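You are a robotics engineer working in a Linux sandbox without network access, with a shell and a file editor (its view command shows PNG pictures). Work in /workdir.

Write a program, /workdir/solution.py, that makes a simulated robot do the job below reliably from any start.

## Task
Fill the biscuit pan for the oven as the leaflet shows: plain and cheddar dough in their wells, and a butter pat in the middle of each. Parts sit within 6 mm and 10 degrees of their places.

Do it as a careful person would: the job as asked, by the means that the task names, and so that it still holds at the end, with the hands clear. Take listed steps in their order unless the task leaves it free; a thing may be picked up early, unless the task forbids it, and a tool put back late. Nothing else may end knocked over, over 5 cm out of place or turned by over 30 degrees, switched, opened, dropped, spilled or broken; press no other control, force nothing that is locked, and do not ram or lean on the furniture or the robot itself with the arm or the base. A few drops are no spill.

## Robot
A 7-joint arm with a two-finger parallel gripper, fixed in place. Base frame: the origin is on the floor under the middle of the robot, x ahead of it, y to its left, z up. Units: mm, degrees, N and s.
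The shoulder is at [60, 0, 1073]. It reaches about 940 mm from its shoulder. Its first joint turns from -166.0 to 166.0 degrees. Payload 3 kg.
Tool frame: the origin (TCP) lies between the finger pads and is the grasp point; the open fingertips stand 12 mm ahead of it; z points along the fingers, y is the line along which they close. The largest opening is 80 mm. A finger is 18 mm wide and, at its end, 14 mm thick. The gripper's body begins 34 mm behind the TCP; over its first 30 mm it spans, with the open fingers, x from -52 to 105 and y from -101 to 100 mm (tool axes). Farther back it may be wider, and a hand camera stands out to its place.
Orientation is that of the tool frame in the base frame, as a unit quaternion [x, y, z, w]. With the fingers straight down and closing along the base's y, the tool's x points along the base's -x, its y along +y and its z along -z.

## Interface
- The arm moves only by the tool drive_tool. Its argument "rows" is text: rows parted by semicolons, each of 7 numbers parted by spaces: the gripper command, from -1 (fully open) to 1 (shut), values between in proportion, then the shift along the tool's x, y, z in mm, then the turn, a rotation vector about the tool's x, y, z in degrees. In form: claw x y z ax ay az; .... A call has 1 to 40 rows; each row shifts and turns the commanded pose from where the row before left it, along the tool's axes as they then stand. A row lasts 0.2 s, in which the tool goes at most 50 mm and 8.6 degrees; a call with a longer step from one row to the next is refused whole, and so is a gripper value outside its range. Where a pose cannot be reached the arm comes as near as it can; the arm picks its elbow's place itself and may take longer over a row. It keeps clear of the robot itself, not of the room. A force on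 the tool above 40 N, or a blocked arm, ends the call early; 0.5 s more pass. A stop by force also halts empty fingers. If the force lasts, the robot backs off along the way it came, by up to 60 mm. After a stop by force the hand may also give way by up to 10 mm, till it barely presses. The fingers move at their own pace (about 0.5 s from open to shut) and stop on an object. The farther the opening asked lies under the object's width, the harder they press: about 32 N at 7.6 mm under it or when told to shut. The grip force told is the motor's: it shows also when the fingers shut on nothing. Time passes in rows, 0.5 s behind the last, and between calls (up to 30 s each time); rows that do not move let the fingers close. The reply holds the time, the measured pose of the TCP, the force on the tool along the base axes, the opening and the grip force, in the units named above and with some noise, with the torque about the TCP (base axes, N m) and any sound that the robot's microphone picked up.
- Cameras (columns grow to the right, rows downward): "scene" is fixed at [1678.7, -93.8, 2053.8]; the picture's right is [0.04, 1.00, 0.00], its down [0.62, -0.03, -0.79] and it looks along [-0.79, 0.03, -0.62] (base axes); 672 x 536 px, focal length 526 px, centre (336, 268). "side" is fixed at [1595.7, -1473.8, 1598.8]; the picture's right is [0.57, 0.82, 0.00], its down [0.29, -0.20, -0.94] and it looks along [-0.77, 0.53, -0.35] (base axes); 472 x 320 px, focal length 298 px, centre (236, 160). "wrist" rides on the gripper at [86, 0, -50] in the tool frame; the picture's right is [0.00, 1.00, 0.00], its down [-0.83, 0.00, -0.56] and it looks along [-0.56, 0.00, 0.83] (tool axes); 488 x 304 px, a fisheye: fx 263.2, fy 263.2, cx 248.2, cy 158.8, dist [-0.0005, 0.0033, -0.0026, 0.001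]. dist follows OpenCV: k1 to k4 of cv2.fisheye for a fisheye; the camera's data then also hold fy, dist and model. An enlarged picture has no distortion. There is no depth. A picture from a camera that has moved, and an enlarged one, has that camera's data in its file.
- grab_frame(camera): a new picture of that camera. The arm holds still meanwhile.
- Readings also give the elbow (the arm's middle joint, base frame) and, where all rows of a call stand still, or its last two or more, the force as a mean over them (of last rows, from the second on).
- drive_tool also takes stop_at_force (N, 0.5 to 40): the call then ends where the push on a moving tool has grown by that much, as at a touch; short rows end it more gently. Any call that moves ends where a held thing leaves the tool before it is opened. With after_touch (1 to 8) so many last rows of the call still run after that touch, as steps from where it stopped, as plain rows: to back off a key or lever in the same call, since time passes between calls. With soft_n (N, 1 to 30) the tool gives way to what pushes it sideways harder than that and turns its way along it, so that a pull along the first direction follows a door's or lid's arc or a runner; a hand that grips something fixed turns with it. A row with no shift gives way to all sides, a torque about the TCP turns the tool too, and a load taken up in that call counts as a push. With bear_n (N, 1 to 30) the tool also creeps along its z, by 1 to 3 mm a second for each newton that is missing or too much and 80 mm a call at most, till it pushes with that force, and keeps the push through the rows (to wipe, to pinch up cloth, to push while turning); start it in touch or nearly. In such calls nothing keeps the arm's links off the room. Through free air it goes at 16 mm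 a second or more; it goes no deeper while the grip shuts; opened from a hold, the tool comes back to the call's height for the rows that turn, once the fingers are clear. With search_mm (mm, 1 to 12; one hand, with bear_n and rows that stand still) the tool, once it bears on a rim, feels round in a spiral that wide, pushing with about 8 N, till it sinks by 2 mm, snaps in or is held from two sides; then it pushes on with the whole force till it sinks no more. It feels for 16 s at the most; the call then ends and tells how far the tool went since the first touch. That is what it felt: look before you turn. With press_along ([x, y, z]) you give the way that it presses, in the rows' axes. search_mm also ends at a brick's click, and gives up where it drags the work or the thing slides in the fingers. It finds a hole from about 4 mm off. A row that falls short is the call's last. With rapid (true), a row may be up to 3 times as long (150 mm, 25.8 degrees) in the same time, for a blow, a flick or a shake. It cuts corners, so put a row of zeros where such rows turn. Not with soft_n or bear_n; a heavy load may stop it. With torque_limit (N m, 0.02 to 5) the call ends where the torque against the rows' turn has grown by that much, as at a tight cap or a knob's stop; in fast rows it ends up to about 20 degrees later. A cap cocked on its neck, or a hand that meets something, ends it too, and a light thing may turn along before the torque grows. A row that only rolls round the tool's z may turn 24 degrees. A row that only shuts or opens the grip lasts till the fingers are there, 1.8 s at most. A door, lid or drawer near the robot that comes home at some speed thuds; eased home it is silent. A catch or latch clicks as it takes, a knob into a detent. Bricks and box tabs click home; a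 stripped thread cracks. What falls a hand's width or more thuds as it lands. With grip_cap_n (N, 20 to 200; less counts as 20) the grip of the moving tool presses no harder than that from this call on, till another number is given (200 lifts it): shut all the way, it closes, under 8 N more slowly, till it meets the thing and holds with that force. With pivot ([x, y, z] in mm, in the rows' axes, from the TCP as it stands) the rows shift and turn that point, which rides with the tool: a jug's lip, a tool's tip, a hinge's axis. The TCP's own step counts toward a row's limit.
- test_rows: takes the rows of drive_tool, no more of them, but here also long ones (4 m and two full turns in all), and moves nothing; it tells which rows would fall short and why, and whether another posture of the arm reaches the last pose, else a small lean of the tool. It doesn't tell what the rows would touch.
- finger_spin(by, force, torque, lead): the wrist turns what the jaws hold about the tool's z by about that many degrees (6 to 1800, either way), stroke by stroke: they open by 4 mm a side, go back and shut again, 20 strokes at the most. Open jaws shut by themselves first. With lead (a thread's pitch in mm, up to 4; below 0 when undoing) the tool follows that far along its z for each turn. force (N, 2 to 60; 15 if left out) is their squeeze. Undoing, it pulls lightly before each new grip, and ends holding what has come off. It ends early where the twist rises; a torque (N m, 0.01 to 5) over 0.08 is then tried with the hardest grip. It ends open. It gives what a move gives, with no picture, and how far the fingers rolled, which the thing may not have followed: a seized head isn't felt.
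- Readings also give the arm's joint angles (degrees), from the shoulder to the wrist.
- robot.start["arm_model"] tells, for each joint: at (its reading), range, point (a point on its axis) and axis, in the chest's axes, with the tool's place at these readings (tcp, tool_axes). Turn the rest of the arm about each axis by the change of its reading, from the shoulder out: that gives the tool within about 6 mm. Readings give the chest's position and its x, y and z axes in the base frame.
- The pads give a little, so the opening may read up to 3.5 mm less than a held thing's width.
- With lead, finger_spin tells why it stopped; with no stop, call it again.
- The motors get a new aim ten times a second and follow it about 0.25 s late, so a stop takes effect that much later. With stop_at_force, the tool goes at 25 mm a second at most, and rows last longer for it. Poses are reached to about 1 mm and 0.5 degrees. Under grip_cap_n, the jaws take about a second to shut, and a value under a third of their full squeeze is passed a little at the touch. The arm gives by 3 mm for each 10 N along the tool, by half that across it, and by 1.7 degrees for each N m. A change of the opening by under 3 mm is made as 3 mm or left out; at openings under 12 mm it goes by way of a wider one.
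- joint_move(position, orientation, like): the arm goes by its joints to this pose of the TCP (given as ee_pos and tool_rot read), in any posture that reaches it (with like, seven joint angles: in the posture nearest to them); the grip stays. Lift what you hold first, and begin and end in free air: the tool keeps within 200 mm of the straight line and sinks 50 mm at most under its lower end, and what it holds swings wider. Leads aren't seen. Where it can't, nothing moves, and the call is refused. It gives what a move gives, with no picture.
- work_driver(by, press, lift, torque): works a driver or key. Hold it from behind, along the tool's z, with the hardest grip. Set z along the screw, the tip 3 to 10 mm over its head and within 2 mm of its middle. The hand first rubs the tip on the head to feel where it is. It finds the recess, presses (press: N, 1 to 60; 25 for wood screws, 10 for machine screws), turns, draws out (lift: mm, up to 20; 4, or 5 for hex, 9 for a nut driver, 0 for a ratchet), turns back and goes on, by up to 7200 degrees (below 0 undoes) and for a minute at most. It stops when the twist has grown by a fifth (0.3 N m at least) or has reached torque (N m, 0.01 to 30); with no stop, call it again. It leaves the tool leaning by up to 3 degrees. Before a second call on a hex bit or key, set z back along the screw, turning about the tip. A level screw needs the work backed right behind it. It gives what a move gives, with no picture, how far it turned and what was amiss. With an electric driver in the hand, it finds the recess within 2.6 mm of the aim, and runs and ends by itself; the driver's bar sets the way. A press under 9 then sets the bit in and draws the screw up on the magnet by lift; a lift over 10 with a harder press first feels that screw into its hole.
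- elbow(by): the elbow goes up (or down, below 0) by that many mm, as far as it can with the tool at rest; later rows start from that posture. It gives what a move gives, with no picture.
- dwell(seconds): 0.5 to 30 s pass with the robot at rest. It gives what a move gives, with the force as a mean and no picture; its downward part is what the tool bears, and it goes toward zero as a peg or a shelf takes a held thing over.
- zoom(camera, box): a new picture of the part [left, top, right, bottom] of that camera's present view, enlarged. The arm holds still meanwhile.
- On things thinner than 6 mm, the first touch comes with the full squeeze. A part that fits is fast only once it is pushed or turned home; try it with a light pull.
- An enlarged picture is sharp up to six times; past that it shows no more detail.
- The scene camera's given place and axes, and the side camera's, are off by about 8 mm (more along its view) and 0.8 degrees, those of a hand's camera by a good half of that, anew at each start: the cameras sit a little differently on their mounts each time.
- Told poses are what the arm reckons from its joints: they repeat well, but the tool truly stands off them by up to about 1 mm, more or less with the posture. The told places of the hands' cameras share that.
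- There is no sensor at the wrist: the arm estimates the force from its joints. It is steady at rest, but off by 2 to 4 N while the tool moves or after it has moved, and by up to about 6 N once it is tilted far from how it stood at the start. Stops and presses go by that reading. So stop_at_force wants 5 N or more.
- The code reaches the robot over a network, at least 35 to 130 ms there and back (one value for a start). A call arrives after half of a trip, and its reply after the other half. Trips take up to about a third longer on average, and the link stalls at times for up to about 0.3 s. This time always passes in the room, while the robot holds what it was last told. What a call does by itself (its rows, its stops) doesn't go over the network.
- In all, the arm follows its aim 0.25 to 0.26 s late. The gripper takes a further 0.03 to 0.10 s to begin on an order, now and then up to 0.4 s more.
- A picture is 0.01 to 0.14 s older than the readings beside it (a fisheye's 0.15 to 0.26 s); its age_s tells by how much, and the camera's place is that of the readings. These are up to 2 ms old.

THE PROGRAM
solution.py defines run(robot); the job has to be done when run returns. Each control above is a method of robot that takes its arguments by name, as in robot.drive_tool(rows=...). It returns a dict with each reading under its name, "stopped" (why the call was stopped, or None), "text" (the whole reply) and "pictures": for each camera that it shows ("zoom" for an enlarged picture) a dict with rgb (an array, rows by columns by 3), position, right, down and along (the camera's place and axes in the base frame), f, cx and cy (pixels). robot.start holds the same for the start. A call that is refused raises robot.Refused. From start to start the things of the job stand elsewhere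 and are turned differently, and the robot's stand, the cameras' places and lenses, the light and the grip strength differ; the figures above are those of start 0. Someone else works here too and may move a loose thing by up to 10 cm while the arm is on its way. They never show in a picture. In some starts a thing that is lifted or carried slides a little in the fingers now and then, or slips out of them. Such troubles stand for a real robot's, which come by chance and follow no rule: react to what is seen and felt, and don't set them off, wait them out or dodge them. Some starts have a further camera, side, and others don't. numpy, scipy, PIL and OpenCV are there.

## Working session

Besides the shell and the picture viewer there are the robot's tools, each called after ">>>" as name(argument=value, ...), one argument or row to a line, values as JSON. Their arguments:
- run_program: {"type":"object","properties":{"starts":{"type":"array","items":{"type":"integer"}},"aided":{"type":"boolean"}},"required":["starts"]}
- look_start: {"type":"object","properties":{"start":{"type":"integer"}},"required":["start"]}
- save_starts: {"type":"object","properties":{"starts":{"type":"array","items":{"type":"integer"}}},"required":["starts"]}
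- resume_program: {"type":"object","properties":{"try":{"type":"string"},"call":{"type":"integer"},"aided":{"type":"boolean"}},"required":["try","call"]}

Start 0 reads:
t: 0.0
ee_pos: [175.5, 451.9, 1016.1]
tool_rot: [0.001, 1.0, 0.0, 0.0]
force: [0.0, 0.0, 0.0]
torque: [0.0, 0.0, 0.0]
width: 80.1
grasp_force: 0.0
joint angles: [75.1, -9.9, 0.6, 138.6, 0.1, 51.3, 75.7]
elbow: [66.0, 26.0, 1398.0]
chest position: [0.1, 0.1, 1073.1]
chest axes: [[1.0, 0.0, 0.0], [0.0, 1.0, 0.0], [0.0, 0.0, 1.0]]
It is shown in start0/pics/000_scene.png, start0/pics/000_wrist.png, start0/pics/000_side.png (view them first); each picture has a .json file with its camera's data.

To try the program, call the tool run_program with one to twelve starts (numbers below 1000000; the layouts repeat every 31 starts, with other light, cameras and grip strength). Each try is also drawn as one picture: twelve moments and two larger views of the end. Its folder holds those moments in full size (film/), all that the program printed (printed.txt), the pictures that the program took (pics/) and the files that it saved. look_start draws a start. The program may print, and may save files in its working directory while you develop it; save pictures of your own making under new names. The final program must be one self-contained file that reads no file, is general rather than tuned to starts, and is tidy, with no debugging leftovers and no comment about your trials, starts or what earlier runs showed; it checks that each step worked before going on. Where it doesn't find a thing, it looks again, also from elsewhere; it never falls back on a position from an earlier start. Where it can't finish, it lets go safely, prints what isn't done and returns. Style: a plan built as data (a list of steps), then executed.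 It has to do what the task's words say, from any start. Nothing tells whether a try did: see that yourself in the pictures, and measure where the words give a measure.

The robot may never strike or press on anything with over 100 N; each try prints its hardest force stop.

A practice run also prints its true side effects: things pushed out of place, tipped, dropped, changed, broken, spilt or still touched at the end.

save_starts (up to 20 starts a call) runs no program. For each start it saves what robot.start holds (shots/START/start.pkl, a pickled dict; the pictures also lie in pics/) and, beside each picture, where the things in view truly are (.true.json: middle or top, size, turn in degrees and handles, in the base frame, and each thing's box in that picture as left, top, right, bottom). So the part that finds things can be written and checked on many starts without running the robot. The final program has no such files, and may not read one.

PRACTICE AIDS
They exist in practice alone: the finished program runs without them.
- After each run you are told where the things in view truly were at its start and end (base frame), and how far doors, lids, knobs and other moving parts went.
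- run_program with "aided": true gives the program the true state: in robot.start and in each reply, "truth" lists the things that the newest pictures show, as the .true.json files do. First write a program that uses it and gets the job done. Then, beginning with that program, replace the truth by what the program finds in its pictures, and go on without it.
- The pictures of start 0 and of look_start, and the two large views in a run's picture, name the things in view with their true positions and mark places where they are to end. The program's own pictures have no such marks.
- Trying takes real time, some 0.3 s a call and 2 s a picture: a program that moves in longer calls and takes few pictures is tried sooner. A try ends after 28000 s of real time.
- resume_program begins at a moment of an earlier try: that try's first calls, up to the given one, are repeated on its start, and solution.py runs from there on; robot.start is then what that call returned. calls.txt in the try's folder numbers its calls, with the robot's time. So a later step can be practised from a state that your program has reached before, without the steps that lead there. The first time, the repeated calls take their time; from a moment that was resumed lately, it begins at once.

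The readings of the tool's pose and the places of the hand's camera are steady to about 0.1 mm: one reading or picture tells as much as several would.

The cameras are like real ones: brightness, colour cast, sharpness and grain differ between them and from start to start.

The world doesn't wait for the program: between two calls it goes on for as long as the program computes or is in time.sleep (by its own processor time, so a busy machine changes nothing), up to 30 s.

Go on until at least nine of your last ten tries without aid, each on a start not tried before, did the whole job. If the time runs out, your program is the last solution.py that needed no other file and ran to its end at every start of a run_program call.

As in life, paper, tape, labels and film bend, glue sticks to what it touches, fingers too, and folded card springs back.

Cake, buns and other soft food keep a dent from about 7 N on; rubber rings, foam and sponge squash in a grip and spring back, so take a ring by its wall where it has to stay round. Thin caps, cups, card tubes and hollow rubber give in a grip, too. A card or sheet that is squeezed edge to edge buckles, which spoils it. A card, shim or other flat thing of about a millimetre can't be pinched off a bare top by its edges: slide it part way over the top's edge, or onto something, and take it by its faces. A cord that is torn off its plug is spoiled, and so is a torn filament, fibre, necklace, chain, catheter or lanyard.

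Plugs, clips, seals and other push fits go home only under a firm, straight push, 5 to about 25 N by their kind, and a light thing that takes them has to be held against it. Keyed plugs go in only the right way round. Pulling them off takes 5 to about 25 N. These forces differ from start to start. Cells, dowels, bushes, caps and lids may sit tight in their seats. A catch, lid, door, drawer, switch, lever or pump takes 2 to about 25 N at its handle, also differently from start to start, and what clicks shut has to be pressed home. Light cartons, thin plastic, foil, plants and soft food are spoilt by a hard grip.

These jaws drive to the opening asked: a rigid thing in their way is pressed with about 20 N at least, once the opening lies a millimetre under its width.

```bash
cd /workdir; ls -laR . | head -50; for f in start0/pics/*.json; do echo $f; cat $f; echo; done; nproc; python3 -c "import cv2, scipy, numpy; print(cv2.__version__, scipy.__version__, numpy.__version__)"
```

```text
.:
total 16
drwxr-xr-x  4 agent agent 4096 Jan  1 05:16 .
drwxr-xr-x 22 root  root  4096 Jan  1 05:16 ..
drwxr-xr-x  2 agent agent 4096 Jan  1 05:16 pics
drwxr-xr-x  3 agent agent 4096 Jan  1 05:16 start0

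./pics:
total 8
drwxr-xr-x 2 agent agent 4096 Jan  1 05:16 .
drwxr-xr-x 4 agent agent 4096 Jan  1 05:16 ..

./start0:
total 12
drwxr-xr-x 3 agent agent 4096 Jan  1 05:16 .
drwxr-xr-x 4 agent agent 4096 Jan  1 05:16 ..
drwxr-xr-x 2 agent agent 4096 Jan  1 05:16 pics

./start0/pics:
total 1176
drwxr-xr-x 2 agent agent   4096 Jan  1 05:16 .
drwxr-xr-x 3 agent agent   4096 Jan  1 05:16 ..
-rw-r--r-- 1 agent agent    195 Jan  1  1970 000_scene.json
-rw-r--r-- 1 agent agent 663083 Jan  1  1970 000_scene.png
-rw-r--r-- 1 agent agent    196 Jan  1  1970 000_side.json
-rw-r--r-- 1 agent agent 278034 Jan  1  1970 000_side.png
-rw-r--r-- 1 agent agent    268 Jan  1  1970 000_wrist.json
-rw-r--r-- 1 agent agent 237743 Jan  1  1970 000_wrist.png
start0/pics/000_scene.json
{"position": [1678.7, -93.8, 2053.8], "right": [0.041, 0.9992, 0.0], "down": [0.6163, -0.0253, -0.7871], "along": [-0.7864, 0.0323, -0.6168], "f": 526.0, "cx": 336.0, "cy": 268.0, "age_s": 0.027}
start0/pics/000_side.json
{"position": [1595.7, -1473.8, 1598.8], "right": [0.5709, 0.821, 0.0], "down": [0.2874, -0.1998, -0.9367], "along": [-0.7691, 0.5347, -0.3501], "f": 298.2, "cx": 236.0, "cy": 160.0, "age_s": 0.04}
start0/pics/000_wrist.json
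{"position": [89.4, 452.3, 1066.8], "right": [0.0009, 1.0, 0.0015], "down": [0.8275, -0.0015, 0.5615], "along": [0.5615, 0.0007, -0.8275], "f": 263.2, "cx": 248.2, "cy": 158.8, "fy": 263.2, "dist": [-0.0005, 0.0033, -0.0026, 0.001], "model": "fisheye", "age_s": 0.186}
2
4.12.0 1.16.1 2.3.5
```

View /workdir/start0/pics/000_scene.png

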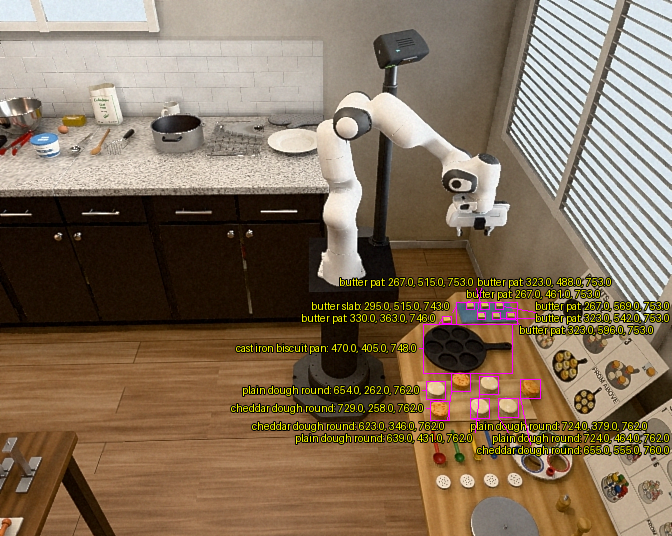

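View /workdir/start0/pics/000_wrist.png

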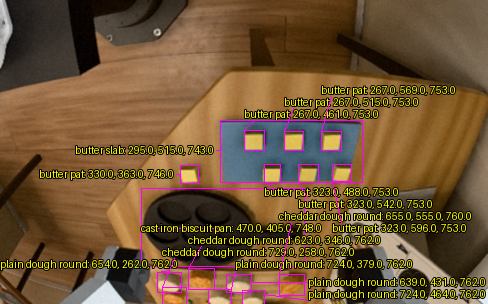

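View /workdir/start0/pics/000_side.png

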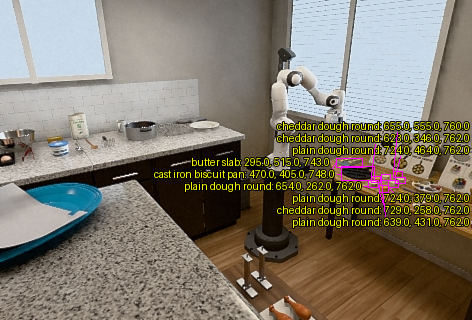

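>>> save_starts(
  starts=[0,1,2,3,4,5,6,7,8,9,10,11,12,13,14,15,16,17,18,19],
)

```text
shots/0: start.pkl, pics/000_scene.true.json, pics/000_wrist.true.json, pics/000_side.true.json
shots/1: start.pkl, pics/000_scene.true.json, pics/000_wrist.true.json, pics/000_side.true.json
shots/2: start.pkl, pics/000_scene.true.json, pics/000_wrist.true.json, pics/000_side.true.json
shots/3: start.pkl, pics/000_scene.true.json, pics/000_wrist.true.json, pics/000_side.true.json
shots/4: start.pkl, pics/000_scene.true.json, pics/000_wrist.true.json, pics/000_side.true.json
shots/5: start.pkl, pics/000_scene.true.json, pics/000_wrist.true.json, pics/000_side.true.json
shots/6: start.pkl, pics/000_scene.true.json, pics/000_wrist.true.json, pics/000_side.true.json
shots/7: start.pkl, pics/000_scene.true.json, pics/000_wrist.true.json, pics/000_side.true.json
shots/8: start.pkl, pics/000_scene.true.json, pics/000_wrist.true.json, pics/000_side.true.json
shots/9: start.pkl, pics/000_scene.true.json, pics/000_wrist.true.json, pics/000_side.true.json
shots/10: start.pkl, pics/000_scene.true.json, pics/000_wrist.true.json, pics/000_side.true.json
shots/11: start.pkl, pics/000_scene.true.json, pics/000_wrist.true.json, pics/000_side.true.json
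shots/12: start.pkl, pics/000_scene.true.json, pics/000_wrist.true.json, pics/000_side.true.json
shots/13: start.pkl, pics/000_scene.true.json, pics/000_wrist.true.json, pics/000_side.true.json
shots/14: start.pkl, pics/000_scene.true.json, pics/000_wrist.true.json, pics/000_side.true.json
shots/15: start.pkl, pics/000_scene.true.json, pics/000_wrist.true.json, pics/000_side.true.json
shots/16: start.pkl, pics/000_scene.true.json, pics/000_wrist.true.json, pics/000_side.true.json
shots/17: start.pkl, pics/000_scene.true.json, pics/000_wrist.true.json, pics/000_side.true.json
shots/18: start.pkl, pics/000_scene.true.json, pics/000_wrist.true.json, pics/000_side.true.json
shots/19: start.pkl, pics/000_scene.true.json, pics/000_wrist.true.json, pics/000_side.true.json
```

```bash
cd /workdir; ls -R shots/0 shots/1; cat shots/0/pics/000_scene.true.json; echo; python3 -c "
import pickle
s=pickle.load(open('shots/0/start.pkl','rb'))
for k,v in s.items():
    if k=='pictures':
        for c,p in v.items(): print(c,{a:(b if a!='rgb' else b.shape) for a,b in p.items()})
    else: print(k,v)
"
```

```text
shots/0:
pics
start.pkl

shots/0/pics:
000_scene.json
000_scene.png
000_scene.true.json
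000_side.json
000_side.png
000_side.true.json
000_wrist.json
000_wrist.png
000_wrist.true.json

shots/1:
pics
start.pkl

shots/1/pics:
000_scene.json
000_scene.png
000_scene.true.json
000_side.json
000_side.png
000_side.true.json
000_wrist.json
000_wrist.png
000_wrist.true.json
{"time_s": 0.0, "things": [{"name": "cast iron biscuit pan", "centre": [470.0, 405.0, 748.0], "size": [212.0, 301.0, 17.0], "yaw": 0.0, "tilt": 0, "foot_top_z": [740.0, 757.0], "box": [423, 324, 512, 373]}, {"name": "plain dough round", "centre": [654.0, 262.0, 762.0], "size": [54.0, 54.0, 28.0], "yaw": 87.0, "tilt": 0, "foot_top_z": [748.0, 776.0], "box": [426, 381, 445, 399]}, {"name": "butter pat", "centre": [330.0, 363.0, 746.0], "size": [24.0, 24.0, 13.0], "yaw": -176.0, "tilt": 0, "foot_top_z": [740.0, 753.0], "box": [442, 316, 451, 323]}, {"name": "plain dough round", "centre": [724.0, 379.0, 762.0], "size": [54.0, 54.0, 28.0], "yaw": -130.0, "tilt": 0, "foot_top_z": [748.0, 776.0], "box": [470, 398, 489, 418]}, {"name": "butter pat", "centre": [267.0, 461.0, 753.0], "size": [24.0, 24.0, 13.0], "yaw": 1.0, "tilt": 0, "foot_top_z": [747.0, 760.0], "box": [466, 302, 474, 309]}, {"name": "cheddar dough round", "centre": [729.0, 258.0, 762.0], "size": [54.0, 54.0, 28.0], "yaw": -12.0, "tilt": 0, "foot_top_z": [748.0, 776.0], "box": [430, 401, 449, 420]}, {"name": "butter pat", "centre": [323.0, 488.0, 753.0], "size": [24.0, 24.0, 13.0], "yaw": -1.0, "tilt": 0, "foot_top_z": [747.0, 760.0], "box": [477, 312, 485, 319]}, {"name": "plain dough round", "centre": [724.0, 464.0, 762.0], "size": [54.0, 54.0, 28.0], "yaw": -30.0, "tilt": 0, "foot_top_z": [748.0, 776.0], "box": [498, 398, 518, 417]}, {"name": "butter pat", "centre": [267.0, 515.0, 753.0], "size": [24.0, 24.0, 13.0], "yaw": 2.0, "tilt":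 0, "foot_top_z": [747.0, 760.0], "box": [480, 302, 489, 309]}, {"name": "cheddar dough round", "centre": [623.0, 346.0, 762.0], "size": [54.0, 54.0, 28.0], "yaw": -175.0, "tilt": 0, "foot_top_z": [748.0, 776.0], "box": [451, 373, 470, 391]}, {"name": "butter pat", "centre": [323.0, 542.0, 753.0], "size": [24.0, 24.0, 13.0], "yaw": -3.0, "tilt": 0, "foot_top_z": [747.0, 760.0], "box": [492, 312, 500, 319]}, {"name": "plain dough round", "centre": [639.0, 431.0, 762.0], "size": [54.0, 54.0, 28.0], "yaw": -172.0, "tilt": 0, "foot_top_z": [748.0, 776.0], "box": [479, 376, 498, 394]}, {"name": "butter pat", "centre": [267.0, 569.0, 753.0], "size": [24.0, 24.0, 13.0], "yaw": 3.0, "tilt": 0, "foot_top_z": [747.0, 760.0], "box": [495, 302, 503, 309]}, {"name": "cheddar dough round", "centre": [655.0, 555.0, 760.0], "size": [54.0, 54.0, 28.0], "yaw": 105.0, "tilt": 17, "foot_top_z": [737.0, 783.0], "box": [520, 379, 540, 398]}, {"name": "butter pat", "centre": [323.0, 596.0, 753.0], "size": [24.0, 24.0, 13.0], "yaw": -4.0, "tilt": 0, "foot_top_z": [747.0, 760.0], "box": [506, 312, 515, 319]}, {"name": "butter slab", "centre": [295.0, 515.0, 743.0], "size": [105.0, 200.0, 7.0], "yaw": 0.0, "tilt": 0, "foot_top_z": [740.0, 747.0], "box": [456, 302, 517, 324]}]}
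stopped None
text t: 0.0
ee_pos: [175.5, 451.9, 1016.1]
tool_rot: [0.001, 1.0, 0.0, 0.0]
force: [0.0, 0.0, 0.0]
torque: [0.0, 0.0, 0.0]
width: 80.1
grasp_force: 0.0
joint angles: [75.1, -9.9, 0.6, 138.6, 0.1, 51.3, 75.7]
elbow: [66.0, 26.0, 1398.0]
chest position: [0.1, 0.1, 1073.1]
chest axes: [[1.0, 0.0, 0.0], [0.0, 1.0, 0.0], [0.0, 0.0, 1.0]]
t 0.0
ee_pos [175.5, 451.9, 1016.1]
tool_rot [0.001, 1.0, 0.0, 0.0]
force [0.0, 0.0, 0.0]
torque [0.0, 0.0, 0.0]
width 80.1
grasp_force 0.0
joint angles [75.1, -9.9, 0.6, 138.6, 0.1, 51.3, 75.7]
elbow [66.0, 26.0, 1398.0]
chest position [0.1, 0.1, 1073.1]
chest axes [[1.0, 0.0, 0.0], [0.0, 1.0, 0.0], [0.0, 0.0, 1.0]]
scene {'position': array([1678.7,  -93.8, 2053.8]), 'right': array([0.041 , 0.9992, 0.    ]), 'down': array([ 0.6163, -0.0253, -0.7871]), 'along': array([-0.7864,  0.0323, -0.6168]), 'f': 526.0, 'cx': 336.0, 'cy': 268.0, 'age_s': 0.027, 'rgb': (536, 672, 3)}
wrist {'position': array([  89.4,  452.3, 1066.8]), 'right': array([9.0e-04, 1.0e+00, 1.5e-03]), 'down': array([ 0.8275, -0.0015,  0.5615]), 'along': array([ 5.615e-01,  7.000e-04, -8.275e-01]), 'f': 263.2, 'cx': 248.2, 'cy': 158.8, 'fy': 263.2, 'dist': array([-0.0005,  0.0033, -0.0026,  0.001 ]), 'model': 'fisheye', 'age_s': 0.186, 'rgb': (304, 488, 3)}
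side {'position': array([ 1595.7, -1473.8,  1598.8]), 'right': array([0.5709, 0.821 , 0.    ]), 'down': array([ 0.2874, -0.1998, -0.9367]), 'along': array([-0.7691,  0.5347, -0.3501]), 'f': 298.2, 'cx': 236.0, 'cy': 160.0, 'age_s': 0.04, 'rgb': (320, 472, 3)}
arm_model {'at': [75.06, -9.93, 0.6, 138.58, 0.13, 51.32, 75.66], 'range': [[-164.0, 164.0], [-99.0, 99.0], [-164.0, 164.0], [6.0, 174.0], [-164.0, 164.0], [-33.0, 179.0], [-209.0, 119.0]], 'point': [[60.0, 0.0, 0.0], [60.0, 0.0, 0.0], [46.0, -52.7, 311.3], [66.1, 26.1, 325.5], [153.5, 366.5, 150.1], [153.5, 366.5, 150.1], [175.4, 451.7, 43.1]], 'axis': [[0.0, 0.0, 1.0], [-0.9662, 0.2578, 0.0], [-0.0445, -0.1666, 0.985], [-0.9688, 0.2478, -0.0018], [0.1946, 0.7563, -0.6246], [-0.9685, 0.2492, -0.0001], [0.0002, 0.0004, -1.0]], 'slides': [False, False, False, False, False, False, False], 'tcp': [175.4, 451.8, -56.9], 'tool_axes': [[-1.0, 0.0016, -0.0002], [0.0016, 1.0, 0.0004], [0.0002, 0.0004, -1.0]]}
```

>>> save_starts(
  starts=[20,21,22,23,24,25,26,27,28,29,30],
)

```text
shots/20: start.pkl, pics/000_scene.true.json, pics/000_wrist.true.json, pics/000_side.true.json
shots/21: start.pkl, pics/000_scene.true.json, pics/000_wrist.true.json, pics/000_side.true.json
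shots/22: start.pkl, pics/000_scene.true.json, pics/000_wrist.true.json, pics/000_side.true.json
shots/23: start.pkl, pics/000_scene.true.json, pics/000_wrist.true.json, pics/000_side.true.json
shots/24: start.pkl, pics/000_scene.true.json, pics/000_wrist.true.json, pics/000_side.true.json
shots/25: start.pkl, pics/000_scene.true.json, pics/000_wrist.true.json, pics/000_side.true.json
shots/26: start.pkl, pics/000_scene.true.json, pics/000_wrist.true.json, pics/000_side.true.json
shots/27: start.pkl, pics/000_scene.true.json, pics/000_wrist.true.json, pics/000_side.true.json
shots/28: start.pkl, pics/000_scene.true.json, pics/000_wrist.true.json, pics/000_side.true.json
shots/29: start.pkl, pics/000_scene.true.json, pics/000_wrist.true.json, pics/000_side.true.json
shots/30: start.pkl, pics/000_scene.true.json, pics/000_wrist.true.json, pics/000_side.true.json
```

```bash
cd /workdir; mkdir -p tmp; cat > tmp/m.py <<'E'
import pickle, json, numpy as np, cv2
ims=[];ws=[]
for i in range(31):
    s=pickle.load(open(f'shots/{i}/start.pkl','rb'))
    t=json.load(open(f'shots/{i}/pics/000_scene.true.json'))['things']
    print(i, s['ee_pos'], s['tool_rot'], s['chest position'], s['pictures']['scene']['position'], s['pictures']['scene']['f'], s['pictures']['scene']['rgb'].shape, s['pictures']['wrist']['rgb'].shape, list(s['pictures']))
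    from collections import Counter
    print('   ',dict(Counter(x['name'] for x in t)))
    for x in t:
        if 'pan' in x['name'] or 'slab' in x['name']: print('   ',x['name'],x['centre'],x['size'],x['yaw'])
    ims.append(cv2.resize(s['pictures']['scene']['rgb'],(672,536)))
    ws.append(cv2.resize(s['pictures']['wrist']['rgb'],(488,304)))
for k in range(0,31,6):
    g=ims[k:k+6]; g+= [np.zeros_like(ims[0])]*(6-len(g))
    cv2.imwrite(f'tmp/sc{k}.png',np.vstack([np.hstack(g[:3]),np.hstack(g[3:])])[...,::-1])
for k in range(0,31,16):
    g=ws[k:k+16]; g+= [np.zeros_like(ws[0])]*(16-len(g))
    cv2.imwrite(f'tmp/w{k}.png',np.vstack([np.hstack(g[j:j+4]) for j in range(0,16,4)])[...,::-1])
E
python3 tmp/m.py
```

```text
0 [175.5, 451.9, 1016.1] [0.001, 1.0, 0.0, 0.0] [0.1, 0.1, 1073.1] [1678.7  -93.8 2053.8] 526.0 (536, 672, 3) (304, 488, 3) ['scene', 'wrist', 'side']
    {'cast iron biscuit pan': 1, 'plain dough round': 4, 'butter pat': 7, 'cheddar dough round': 3, 'butter slab': 1}
    cast iron biscuit pan [470.0, 405.0, 748.0] [212.0, 301.0, 17.0] 0.0
    butter slab [295.0, 515.0, 743.0] [105.0, 200.0, 7.0] 0.0
1 [402.4, 25.0, 1044.8] [0.0, 1.0, 0.0, -0.001] [-0.1, 0.0, 1073.1] [1402.8 -243.4 1860.6] 382.8 (536, 672, 3) (304, 488, 3) ['scene', 'wrist', 'side']
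    {'cast iron biscuit pan': 1, 'plain dough round': 4, 'butter pat': 7, 'cheddar dough round': 3}
    cast iron biscuit pan [470.0, 354.0, 748.0] [212.0, 301.0, 17.0] 0.0
2 [342.5, 442.7, 1056.4] [0.0, 1.0, 0.0, 0.0] [-0.1, -0.1, 1073.2] [1512.9 -327.9 1781.4] 406.2 (536, 672, 3) (304, 488, 3) ['scene', 'wrist', 'side']
    {'cast iron biscuit pan': 1, 'plain dough round': 4, 'butter pat': 7, 'cheddar dough round': 3, 'butter slab': 1}
    cast iron biscuit pan [520.0, 405.0, 748.0] [212.0, 301.0, 17.0] 0.0
    butter slab [330.0, 504.0, 743.0] [105.0, 200.0, 7.0] 3.0
3 [-11.8, 455.2, 1020.4] [0.001, 1.0, 0.0, 0.0] [-0.0, 0.1, 1073.0] [1066.4 -400.6 2174.5] 373.8 (536, 672, 3) (304, 488, 3) ['scene', 'wrist', 'side']
    {'cast iron biscuit pan': 1, 'plain dough round': 4, 'butter pat': 7, 'cheddar dough round': 3, 'butter slab': 1}
    cast iron biscuit pan [370.0, 354.0, 748.0] [212.0, 301.0, 17.0] 0.0
    butter slab [195.0, 465.0, 743.0] [105.0, 200.0, 7.0] 0.0
4 [415.7, 365.9, 1079.7] [0.0, 1.0, -0.001, -0.001] [-0.1, -0.0, 1073.0] [1308.2 -162.6 1827.3] 403.9 (536, 672, 3) (304, 488, 3) ['scene', 'wrist', 'side']
    {'cast iron biscuit pan': 1, 'plain dough round': 4, 'butter pat': 7, 'cheddar dough round': 3, 'pastry board': 1}
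    cast iron biscuit pan [374.0, 358.0, 748.0] [212.0, 301.0, 17.0] -1.0
5 [211.1, 361.9, 1000.3] [0.0, 1.0, -0.001, 0.0] [0.1, 0.1, 1073.0] [1112.4 -546.6 2119.9] 370.5 (536, 672, 3) (304, 488, 3) ['scene', 'wrist', 'side']
    {'cast iron biscuit pan': 1, 'plain dough round': 4, 'butter pat': 7, 'cheddar dough round': 3, 'butter slab': 1}
    cast iron biscuit pan [370.0, 354.0, 748.0] [212.0, 301.0, 17.0] 0.0
    butter slab [195.0, 465.0, 743.0] [105.0, 200.0, 7.0] 0.0
6 [275.0, -365.9, 1003.4] [-0.001, 1.0, -0.002, -0.001] [0.1, -0.0, 1073.1] [  798.  -1042.   2065.9] 422.5 (536, 672, 3) (304, 488, 3) ['scene', 'wrist', 'side']
    {'cast iron biscuit pan': 1, 'plain dough round': 4, 'butter pat': 7, 'cheddar dough round': 3}
    cast iron biscuit pan [618.0, -117.0, 748.0] [212.0, 301.0, 17.0] -45.0
7 [156.6, 442.7, 1084.4] [0.0, 1.0, 0.0, 0.0] [0.0, -0.2, 1072.9] [1095.1 -329.3 2253.2] 397.2 (536, 672, 3) (304, 488, 3) ['scene', 'wrist', 'side']
    {'cast iron biscuit pan': 1, 'plain dough round': 4, 'butter pat': 7, 'cheddar dough round': 3, 'butter slab': 1}
    cast iron biscuit pan [470.0, 354.0, 748.0] [212.0, 301.0, 17.0] 0.0
    butter slab [275.0, 467.0, 743.0] [105.0, 200.0, 7.0] 4.0
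8 [406.0, 264.9, 1059.4] [0.0, 1.0, -0.001, 0.0] [0.1, 0.0, 1073.0] [ 1085.6 -1256.9  1916.8] 365.9 (536, 672, 3) (304, 488, 3) ['scene', 'wrist', 'side']
    {'cast iron biscuit pan': 1, 'plain dough round': 4, 'butter pat': 7, 'cheddar dough round': 3, 'pastry board': 1}
    cast iron biscuit pan [420.0, 354.0, 748.0] [212.0, 301.0, 17.0] 0.0
9 [108.1, 393.0, 1026.1] [0.0, 1.0, 0.001, 0.0] [0.1, -0.1, 1072.7] [1733.1 -418.2 1997.6] 512.0 (536, 672, 3) (304, 488, 3) ['scene', 'wrist', 'side']
    {'cast iron biscuit pan': 1, 'plain dough round': 4, 'butter pat': 7, 'cheddar dough round': 3, 'butter slab': 1}
    cast iron biscuit pan [470.0, 355.0, 748.0] [212.0, 301.0, 17.0] 0.0
    butter slab [295.0, 465.0, 743.0] [105.0, 200.0, 7.0] 0.0
10 [66.6, 485.7, 1000.9] [0.002, 1.0, 0.0, -0.001] [-0.0, 0.0, 1073.0] [1142.4 -333.8 2258.1] 380.7 (536, 672, 3) (304, 488, 3) ['scene', 'wrist', 'side']
    {'cast iron biscuit pan': 1, 'plain dough round': 4, 'butter pat': 7, 'cheddar dough round': 3, 'butter slab': 1}
    cast iron biscuit pan [520.0, 405.0, 748.0] [212.0, 301.0, 17.0] 0.0
    butter slab [345.0, 515.0, 743.0] [105.0, 200.0, 7.0] 0.0
11 [359.8, 145.6, 1081.0] [0.0, 1.0, 0.0, 0.0] [0.1, -0.1, 1072.9] [1182.5 -520.3 2200.1] 375.8 (536, 672, 3) (304, 488, 3) ['scene', 'wrist', 'side']
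    {'cast iron biscuit pan': 1, 'plain dough round': 4, 'butter pat': 7, 'cheddar dough round': 3}
    cast iron biscuit pan [520.0, 355.0, 748.0] [212.0, 301.0, 17.0] 0.0
12 [291.7, 468.0, 1077.9] [0.0, 1.0, 0.0, 0.0] [0.1, -0.0, 1072.9] [1553.  -512.3 2128. ] 473.5 (536, 672, 3) (304, 488, 3) ['scene', 'wrist', 'side']
    {'cast iron biscuit pan': 1, 'plain dough round': 4, 'butter pat': 7, 'cheddar dough round': 3, 'butter slab': 1}
    cast iron biscuit pan [370.0, 404.0, 748.0] [212.0, 301.0, 17.0] 0.0
    butter slab [195.0, 515.0, 743.0] [105.0, 200.0, 7.0] 0.0
13 [388.0, -191.0, 1003.5] [0.0, 1.0, 0.0, 0.0] [0.1, -0.1, 1073.2] [  445.  -1142.7  2267.8] 388.4 (536, 672, 3) (304, 488, 3) ['scene', 'wrist', 'side']
    {'cast iron biscuit pan': 1, 'plain dough round': 4, 'butter pat': 7, 'cheddar dough round': 3, 'pastry board': 1}
    cast iron biscuit pan [548.0, -46.0, 748.0] [212.0, 301.0, 17.0] -45.0
14 [276.3, 379.7, 1012.6] [0.001, 1.0, 0.0, 0.0] [0.2, 0.1, 1072.9] [ 994.3 -140.4 2253.9] 421.3 (536, 672, 3) (304, 488, 3) ['scene', 'wrist', 'side']
    {'cast iron biscuit pan': 1, 'plain dough round': 4, 'butter pat': 7, 'cheddar dough round': 3, 'butter slab': 1}
    cast iron biscuit pan [370.0, 454.0, 748.0] [212.0, 301.0, 17.0] 0.0
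    butter slab [178.0, 567.0, 743.0] [105.0, 200.0, 7.0] 3.0
15 [375.0, 416.0, 1054.0] [0.0, 1.0, 0.0, 0.0] [-0.0, -0.0, 1072.9] [1747.4 -619.1 2057.5] 488.7 (536, 672, 3) (304, 488, 3) ['scene', 'wrist', 'side']
    {'cast iron biscuit pan': 1, 'plain dough round': 4, 'butter pat': 7, 'cheddar dough round': 3, 'butter slab': 1}
    cast iron biscuit pan [525.0, 372.0, 748.0] [212.0, 301.0, 17.0] 0.0
    butter slab [325.0, 466.0, 743.0] [105.0, 200.0, 7.0] 4.0
16 [112.7, 539.5, 1056.4] [0.0, 1.0, 0.001, -0.001] [0.1, 0.0, 1073.1] [1445.1 -959.6 2194.7] 448.2 (536, 672, 3) (304, 488, 3) ['scene', 'wrist', 'side']
    {'cast iron biscuit pan': 1, 'plain dough round': 4, 'butter pat': 7, 'cheddar dough round': 3, 'butter slab': 1}
    cast iron biscuit pan [420.0, 454.0, 748.0] [212.0, 301.0, 17.0] 0.0
    butter slab [245.0, 565.0, 743.0] [105.0, 200.0, 7.0] 0.0
17 [470.1, 179.3, 997.3] [0.0, 1.0, 0.0, 0.001] [-0.2, -0.0, 1073.1] [1624.4 -338.4 2024.9] 505.2 (536, 672, 3) (304, 488, 3) ['scene', 'wrist', 'side']
    {'cast iron biscuit pan': 1, 'plain dough round': 4, 'butter pat': 6, 'cheddar dough round': 3, 'pastry board': 1, 'red measuring spoon': 1}
    cast iron biscuit pan [370.0, 404.0, 748.0] [212.0, 301.0, 17.0] 0.0
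18 [387.1, 292.4, 1054.0] [0.0, 1.0, 0.0, 0.0] [-0.0, -0.0, 1072.8] [ 1421.3 -1592.2  2002.3] 437.9 (536, 672, 3) (304, 488, 3) ['scene', 'wrist', 'side']
    {'cast iron biscuit pan': 1, 'plain dough round': 4, 'butter pat': 7, 'cheddar dough round': 3, 'butter slab': 1}
    cast iron biscuit pan [520.0, 304.0, 748.0] [212.0, 301.0, 17.0] 0.0
    butter slab [345.0, 415.0, 743.0] [105.0, 200.0, 7.0] 0.0
19 [127.2, 499.2, 987.3] [0.0, 1.0, 0.001, 0.0] [-0.1, -0.1, 1073.0] [1239.3 -770.4 1969.7] 350.0 (536, 672, 3) (304, 488, 3) ['scene', 'wrist', 'side']
    {'cast iron biscuit pan': 1, 'plain dough round': 4, 'butter pat': 7, 'cheddar dough round': 3, 'butter slab': 1}
    cast iron biscuit pan [420.0, 404.0, 748.0] [212.0, 301.0, 17.0] 0.0
    butter slab [245.0, 515.0, 743.0] [105.0, 200.0, 7.0] 0.0
20 [122.8, 483.3, 1008.4] [0.0, 1.0, 0.0, 0.0] [0.0, -0.1, 1073.1] [1443.8 -512.9 1922.7] 401.7 (536, 672, 3) (304, 488, 3) ['scene', 'wrist', 'side']
    {'cast iron biscuit pan': 1, 'plain dough round': 4, 'butter pat': 7, 'cheddar dough round': 3, 'butter slab': 1}
    cast iron biscuit pan [470.0, 305.0, 748.0] [212.0, 301.0, 17.0] 0.0
    butter slab [295.0, 415.0, 743.0] [105.0, 200.0, 7.0] 0.0
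21 [227.3, 387.4, 995.6] [0.0, 1.0, 0.0, 0.0] [0.0, -0.1, 1072.9] [1011.7 -139.2 2225.9] 409.0 (536, 672, 3) (304, 488, 3) ['scene', 'wrist', 'side']
    {'cast iron biscuit pan': 1, 'plain dough round': 4, 'butter pat': 7, 'cheddar dough round': 3, 'butter slab': 1}
    cast iron biscuit pan [370.0, 454.0, 748.0] [212.0, 301.0, 17.0] 0.0
    butter slab [195.0, 565.0, 743.0] [105.0, 200.0, 7.0] 0.0
22 [512.1, -111.5, 993.9] [-0.001, 1.0, 0.001, 0.0] [-0.0, 0.1, 1073.1] [  761.5 -2076.5  2138.6] 560.3 (536, 672, 3) (304, 488, 3) ['scene', 'wrist', 'side']
    {'cast iron biscuit pan': 1, 'plain dough round': 4, 'butter pat': 7, 'cheddar dough round': 3, 'pastry board': 1}
    cast iron biscuit pan [557.0, -45.0, 748.0] [212.0, 301.0, 17.0] -43.0
23 [431.1, 336.2, 1075.4] [0.001, 1.0, 0.0, 0.0] [-0.1, -0.1, 1073.1] [1093.6 -594.3 2225.7] 366.4 (536, 672, 3) (304, 488, 3) ['scene', 'wrist', 'side']
    {'cast iron biscuit pan': 1, 'plain dough round': 4, 'butter pat': 7, 'cheddar dough round': 3, 'butter slab': 1}
    cast iron biscuit pan [470.0, 404.0, 748.0] [212.0, 301.0, 17.0] 0.0
    butter slab [286.0, 507.0, 743.0] [105.0, 200.0, 7.0] -2.0
24 [464.8, 214.2, 1007.2] [0.0, 1.0, -0.001, 0.0] [0.0, 0.1, 1073.0] [1394.1 -760.3 1857.5] 388.5 (536, 672, 3) (304, 488, 3) ['scene', 'wrist', 'side']
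    {'cast iron biscuit pan': 1, 'plain dough round': 4, 'butter pat': 7, 'cheddar dough round': 3, 'pastry board': 1}
    cast iron biscuit pan [470.0, 304.0, 748.0] [212.0, 301.0, 17.0] 0.0
25 [81.7, 372.5, 1056.1] [0.0, 1.0, -0.001, 0.0] [0.1, 0.1, 1073.1] [1480.2 -949.6 2084. ] 462.8 (536, 672, 3) (304, 488, 3) ['scene', 'wrist', 'side']
    {'cast iron biscuit pan': 1, 'plain dough round': 4, 'butter pat': 7, 'cheddar dough round': 3, 'butter slab': 1}
    cast iron biscuit pan [379.0, 470.0, 748.0] [212.0, 301.0, 17.0] -2.0
    butter slab [189.0, 558.0, 743.0] [105.0, 200.0, 7.0] -3.0
26 [514.1, 117.6, 992.9] [0.001, 1.0, 0.0, 0.0] [-0.0, -0.3, 1073.0] [1827.4 -854.  1515.3] 456.5 (536, 672, 3) (304, 488, 3) ['scene', 'wrist', 'side']
    {'cast iron biscuit pan': 1, 'plain dough round': 4, 'butter pat': 5, 'cheddar dough round': 3, 'pastry board': 1, 'red measuring spoon': 1, 'green measuring spoon': 1}
    cast iron biscuit pan [420.0, 404.0, 748.0] [212.0, 301.0, 17.0] 0.0
27 [366.7, 422.9, 1008.8] [0.0, 1.0, 0.0, 0.0] [0.1, -0.1, 1073.1] [1321.3 -246.2 2045.6] 394.5 (536, 672, 3) (304, 488, 3) ['scene', 'wrist', 'side']
    {'cast iron biscuit pan': 1, 'plain dough round': 4, 'butter pat': 7, 'cheddar dough round': 3, 'butter slab': 1}
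    cast iron biscuit pan [520.0, 405.0, 748.0] [212.0, 301.0, 17.0] 0.0
    butter slab [334.0, 520.0, 743.0] [105.0, 200.0, 7.0] -2.0
28 [354.4, 138.8, 1059.8] [0.0, 1.0, 0.0, 0.0] [0.0, -0.1, 1073.0] [1178.4 -200.2 2146.5] 411.8 (536, 672, 3) (304, 488, 3) ['scene', 'wrist', 'side']
    {'cast iron biscuit pan': 1, 'plain dough round': 4, 'butter pat': 7, 'cheddar dough round': 3}
    cast iron biscuit pan [470.0, 355.0, 748.0] [212.0, 301.0, 17.0] 0.0
29 [439.4, 291.8, 1013.4] [0.001, 1.0, 0.0, 0.0] [0.0, -0.0, 1072.9] [ 1684.2 -1140.3  1958.7] 448.8 (536, 672, 3) (304, 488, 3) ['scene', 'wrist', 'side']
    {'cast iron biscuit pan': 1, 'plain dough round': 4, 'butter pat': 7, 'cheddar dough round': 3, 'butter slab': 1}
    cast iron biscuit pan [529.0, 340.0, 748.0] [212.0, 301.0, 17.0] 1.0
    butter slab [333.0, 415.0, 743.0] [105.0, 200.0, 7.0] 4.0
30 [53.4, 409.7, 1005.6] [0.0, 1.0, 0.001, 0.001] [-0.1, -0.1, 1073.1] [1667.2 -644.1 1952.5] 481.4 (536, 672, 3) (304, 488, 3) ['scene', 'wrist', 'side']
    {'cast iron biscuit pan': 1, 'plain dough round': 4, 'butter pat': 7, 'cheddar dough round': 3, 'butter slab': 1}
    cast iron biscuit pan [370.0, 305.0, 748.0] [212.0, 301.0, 17.0] 0.0
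    butter slab [195.0, 415.0, 743.0] [105.0, 200.0, 7.0] 0.0
```

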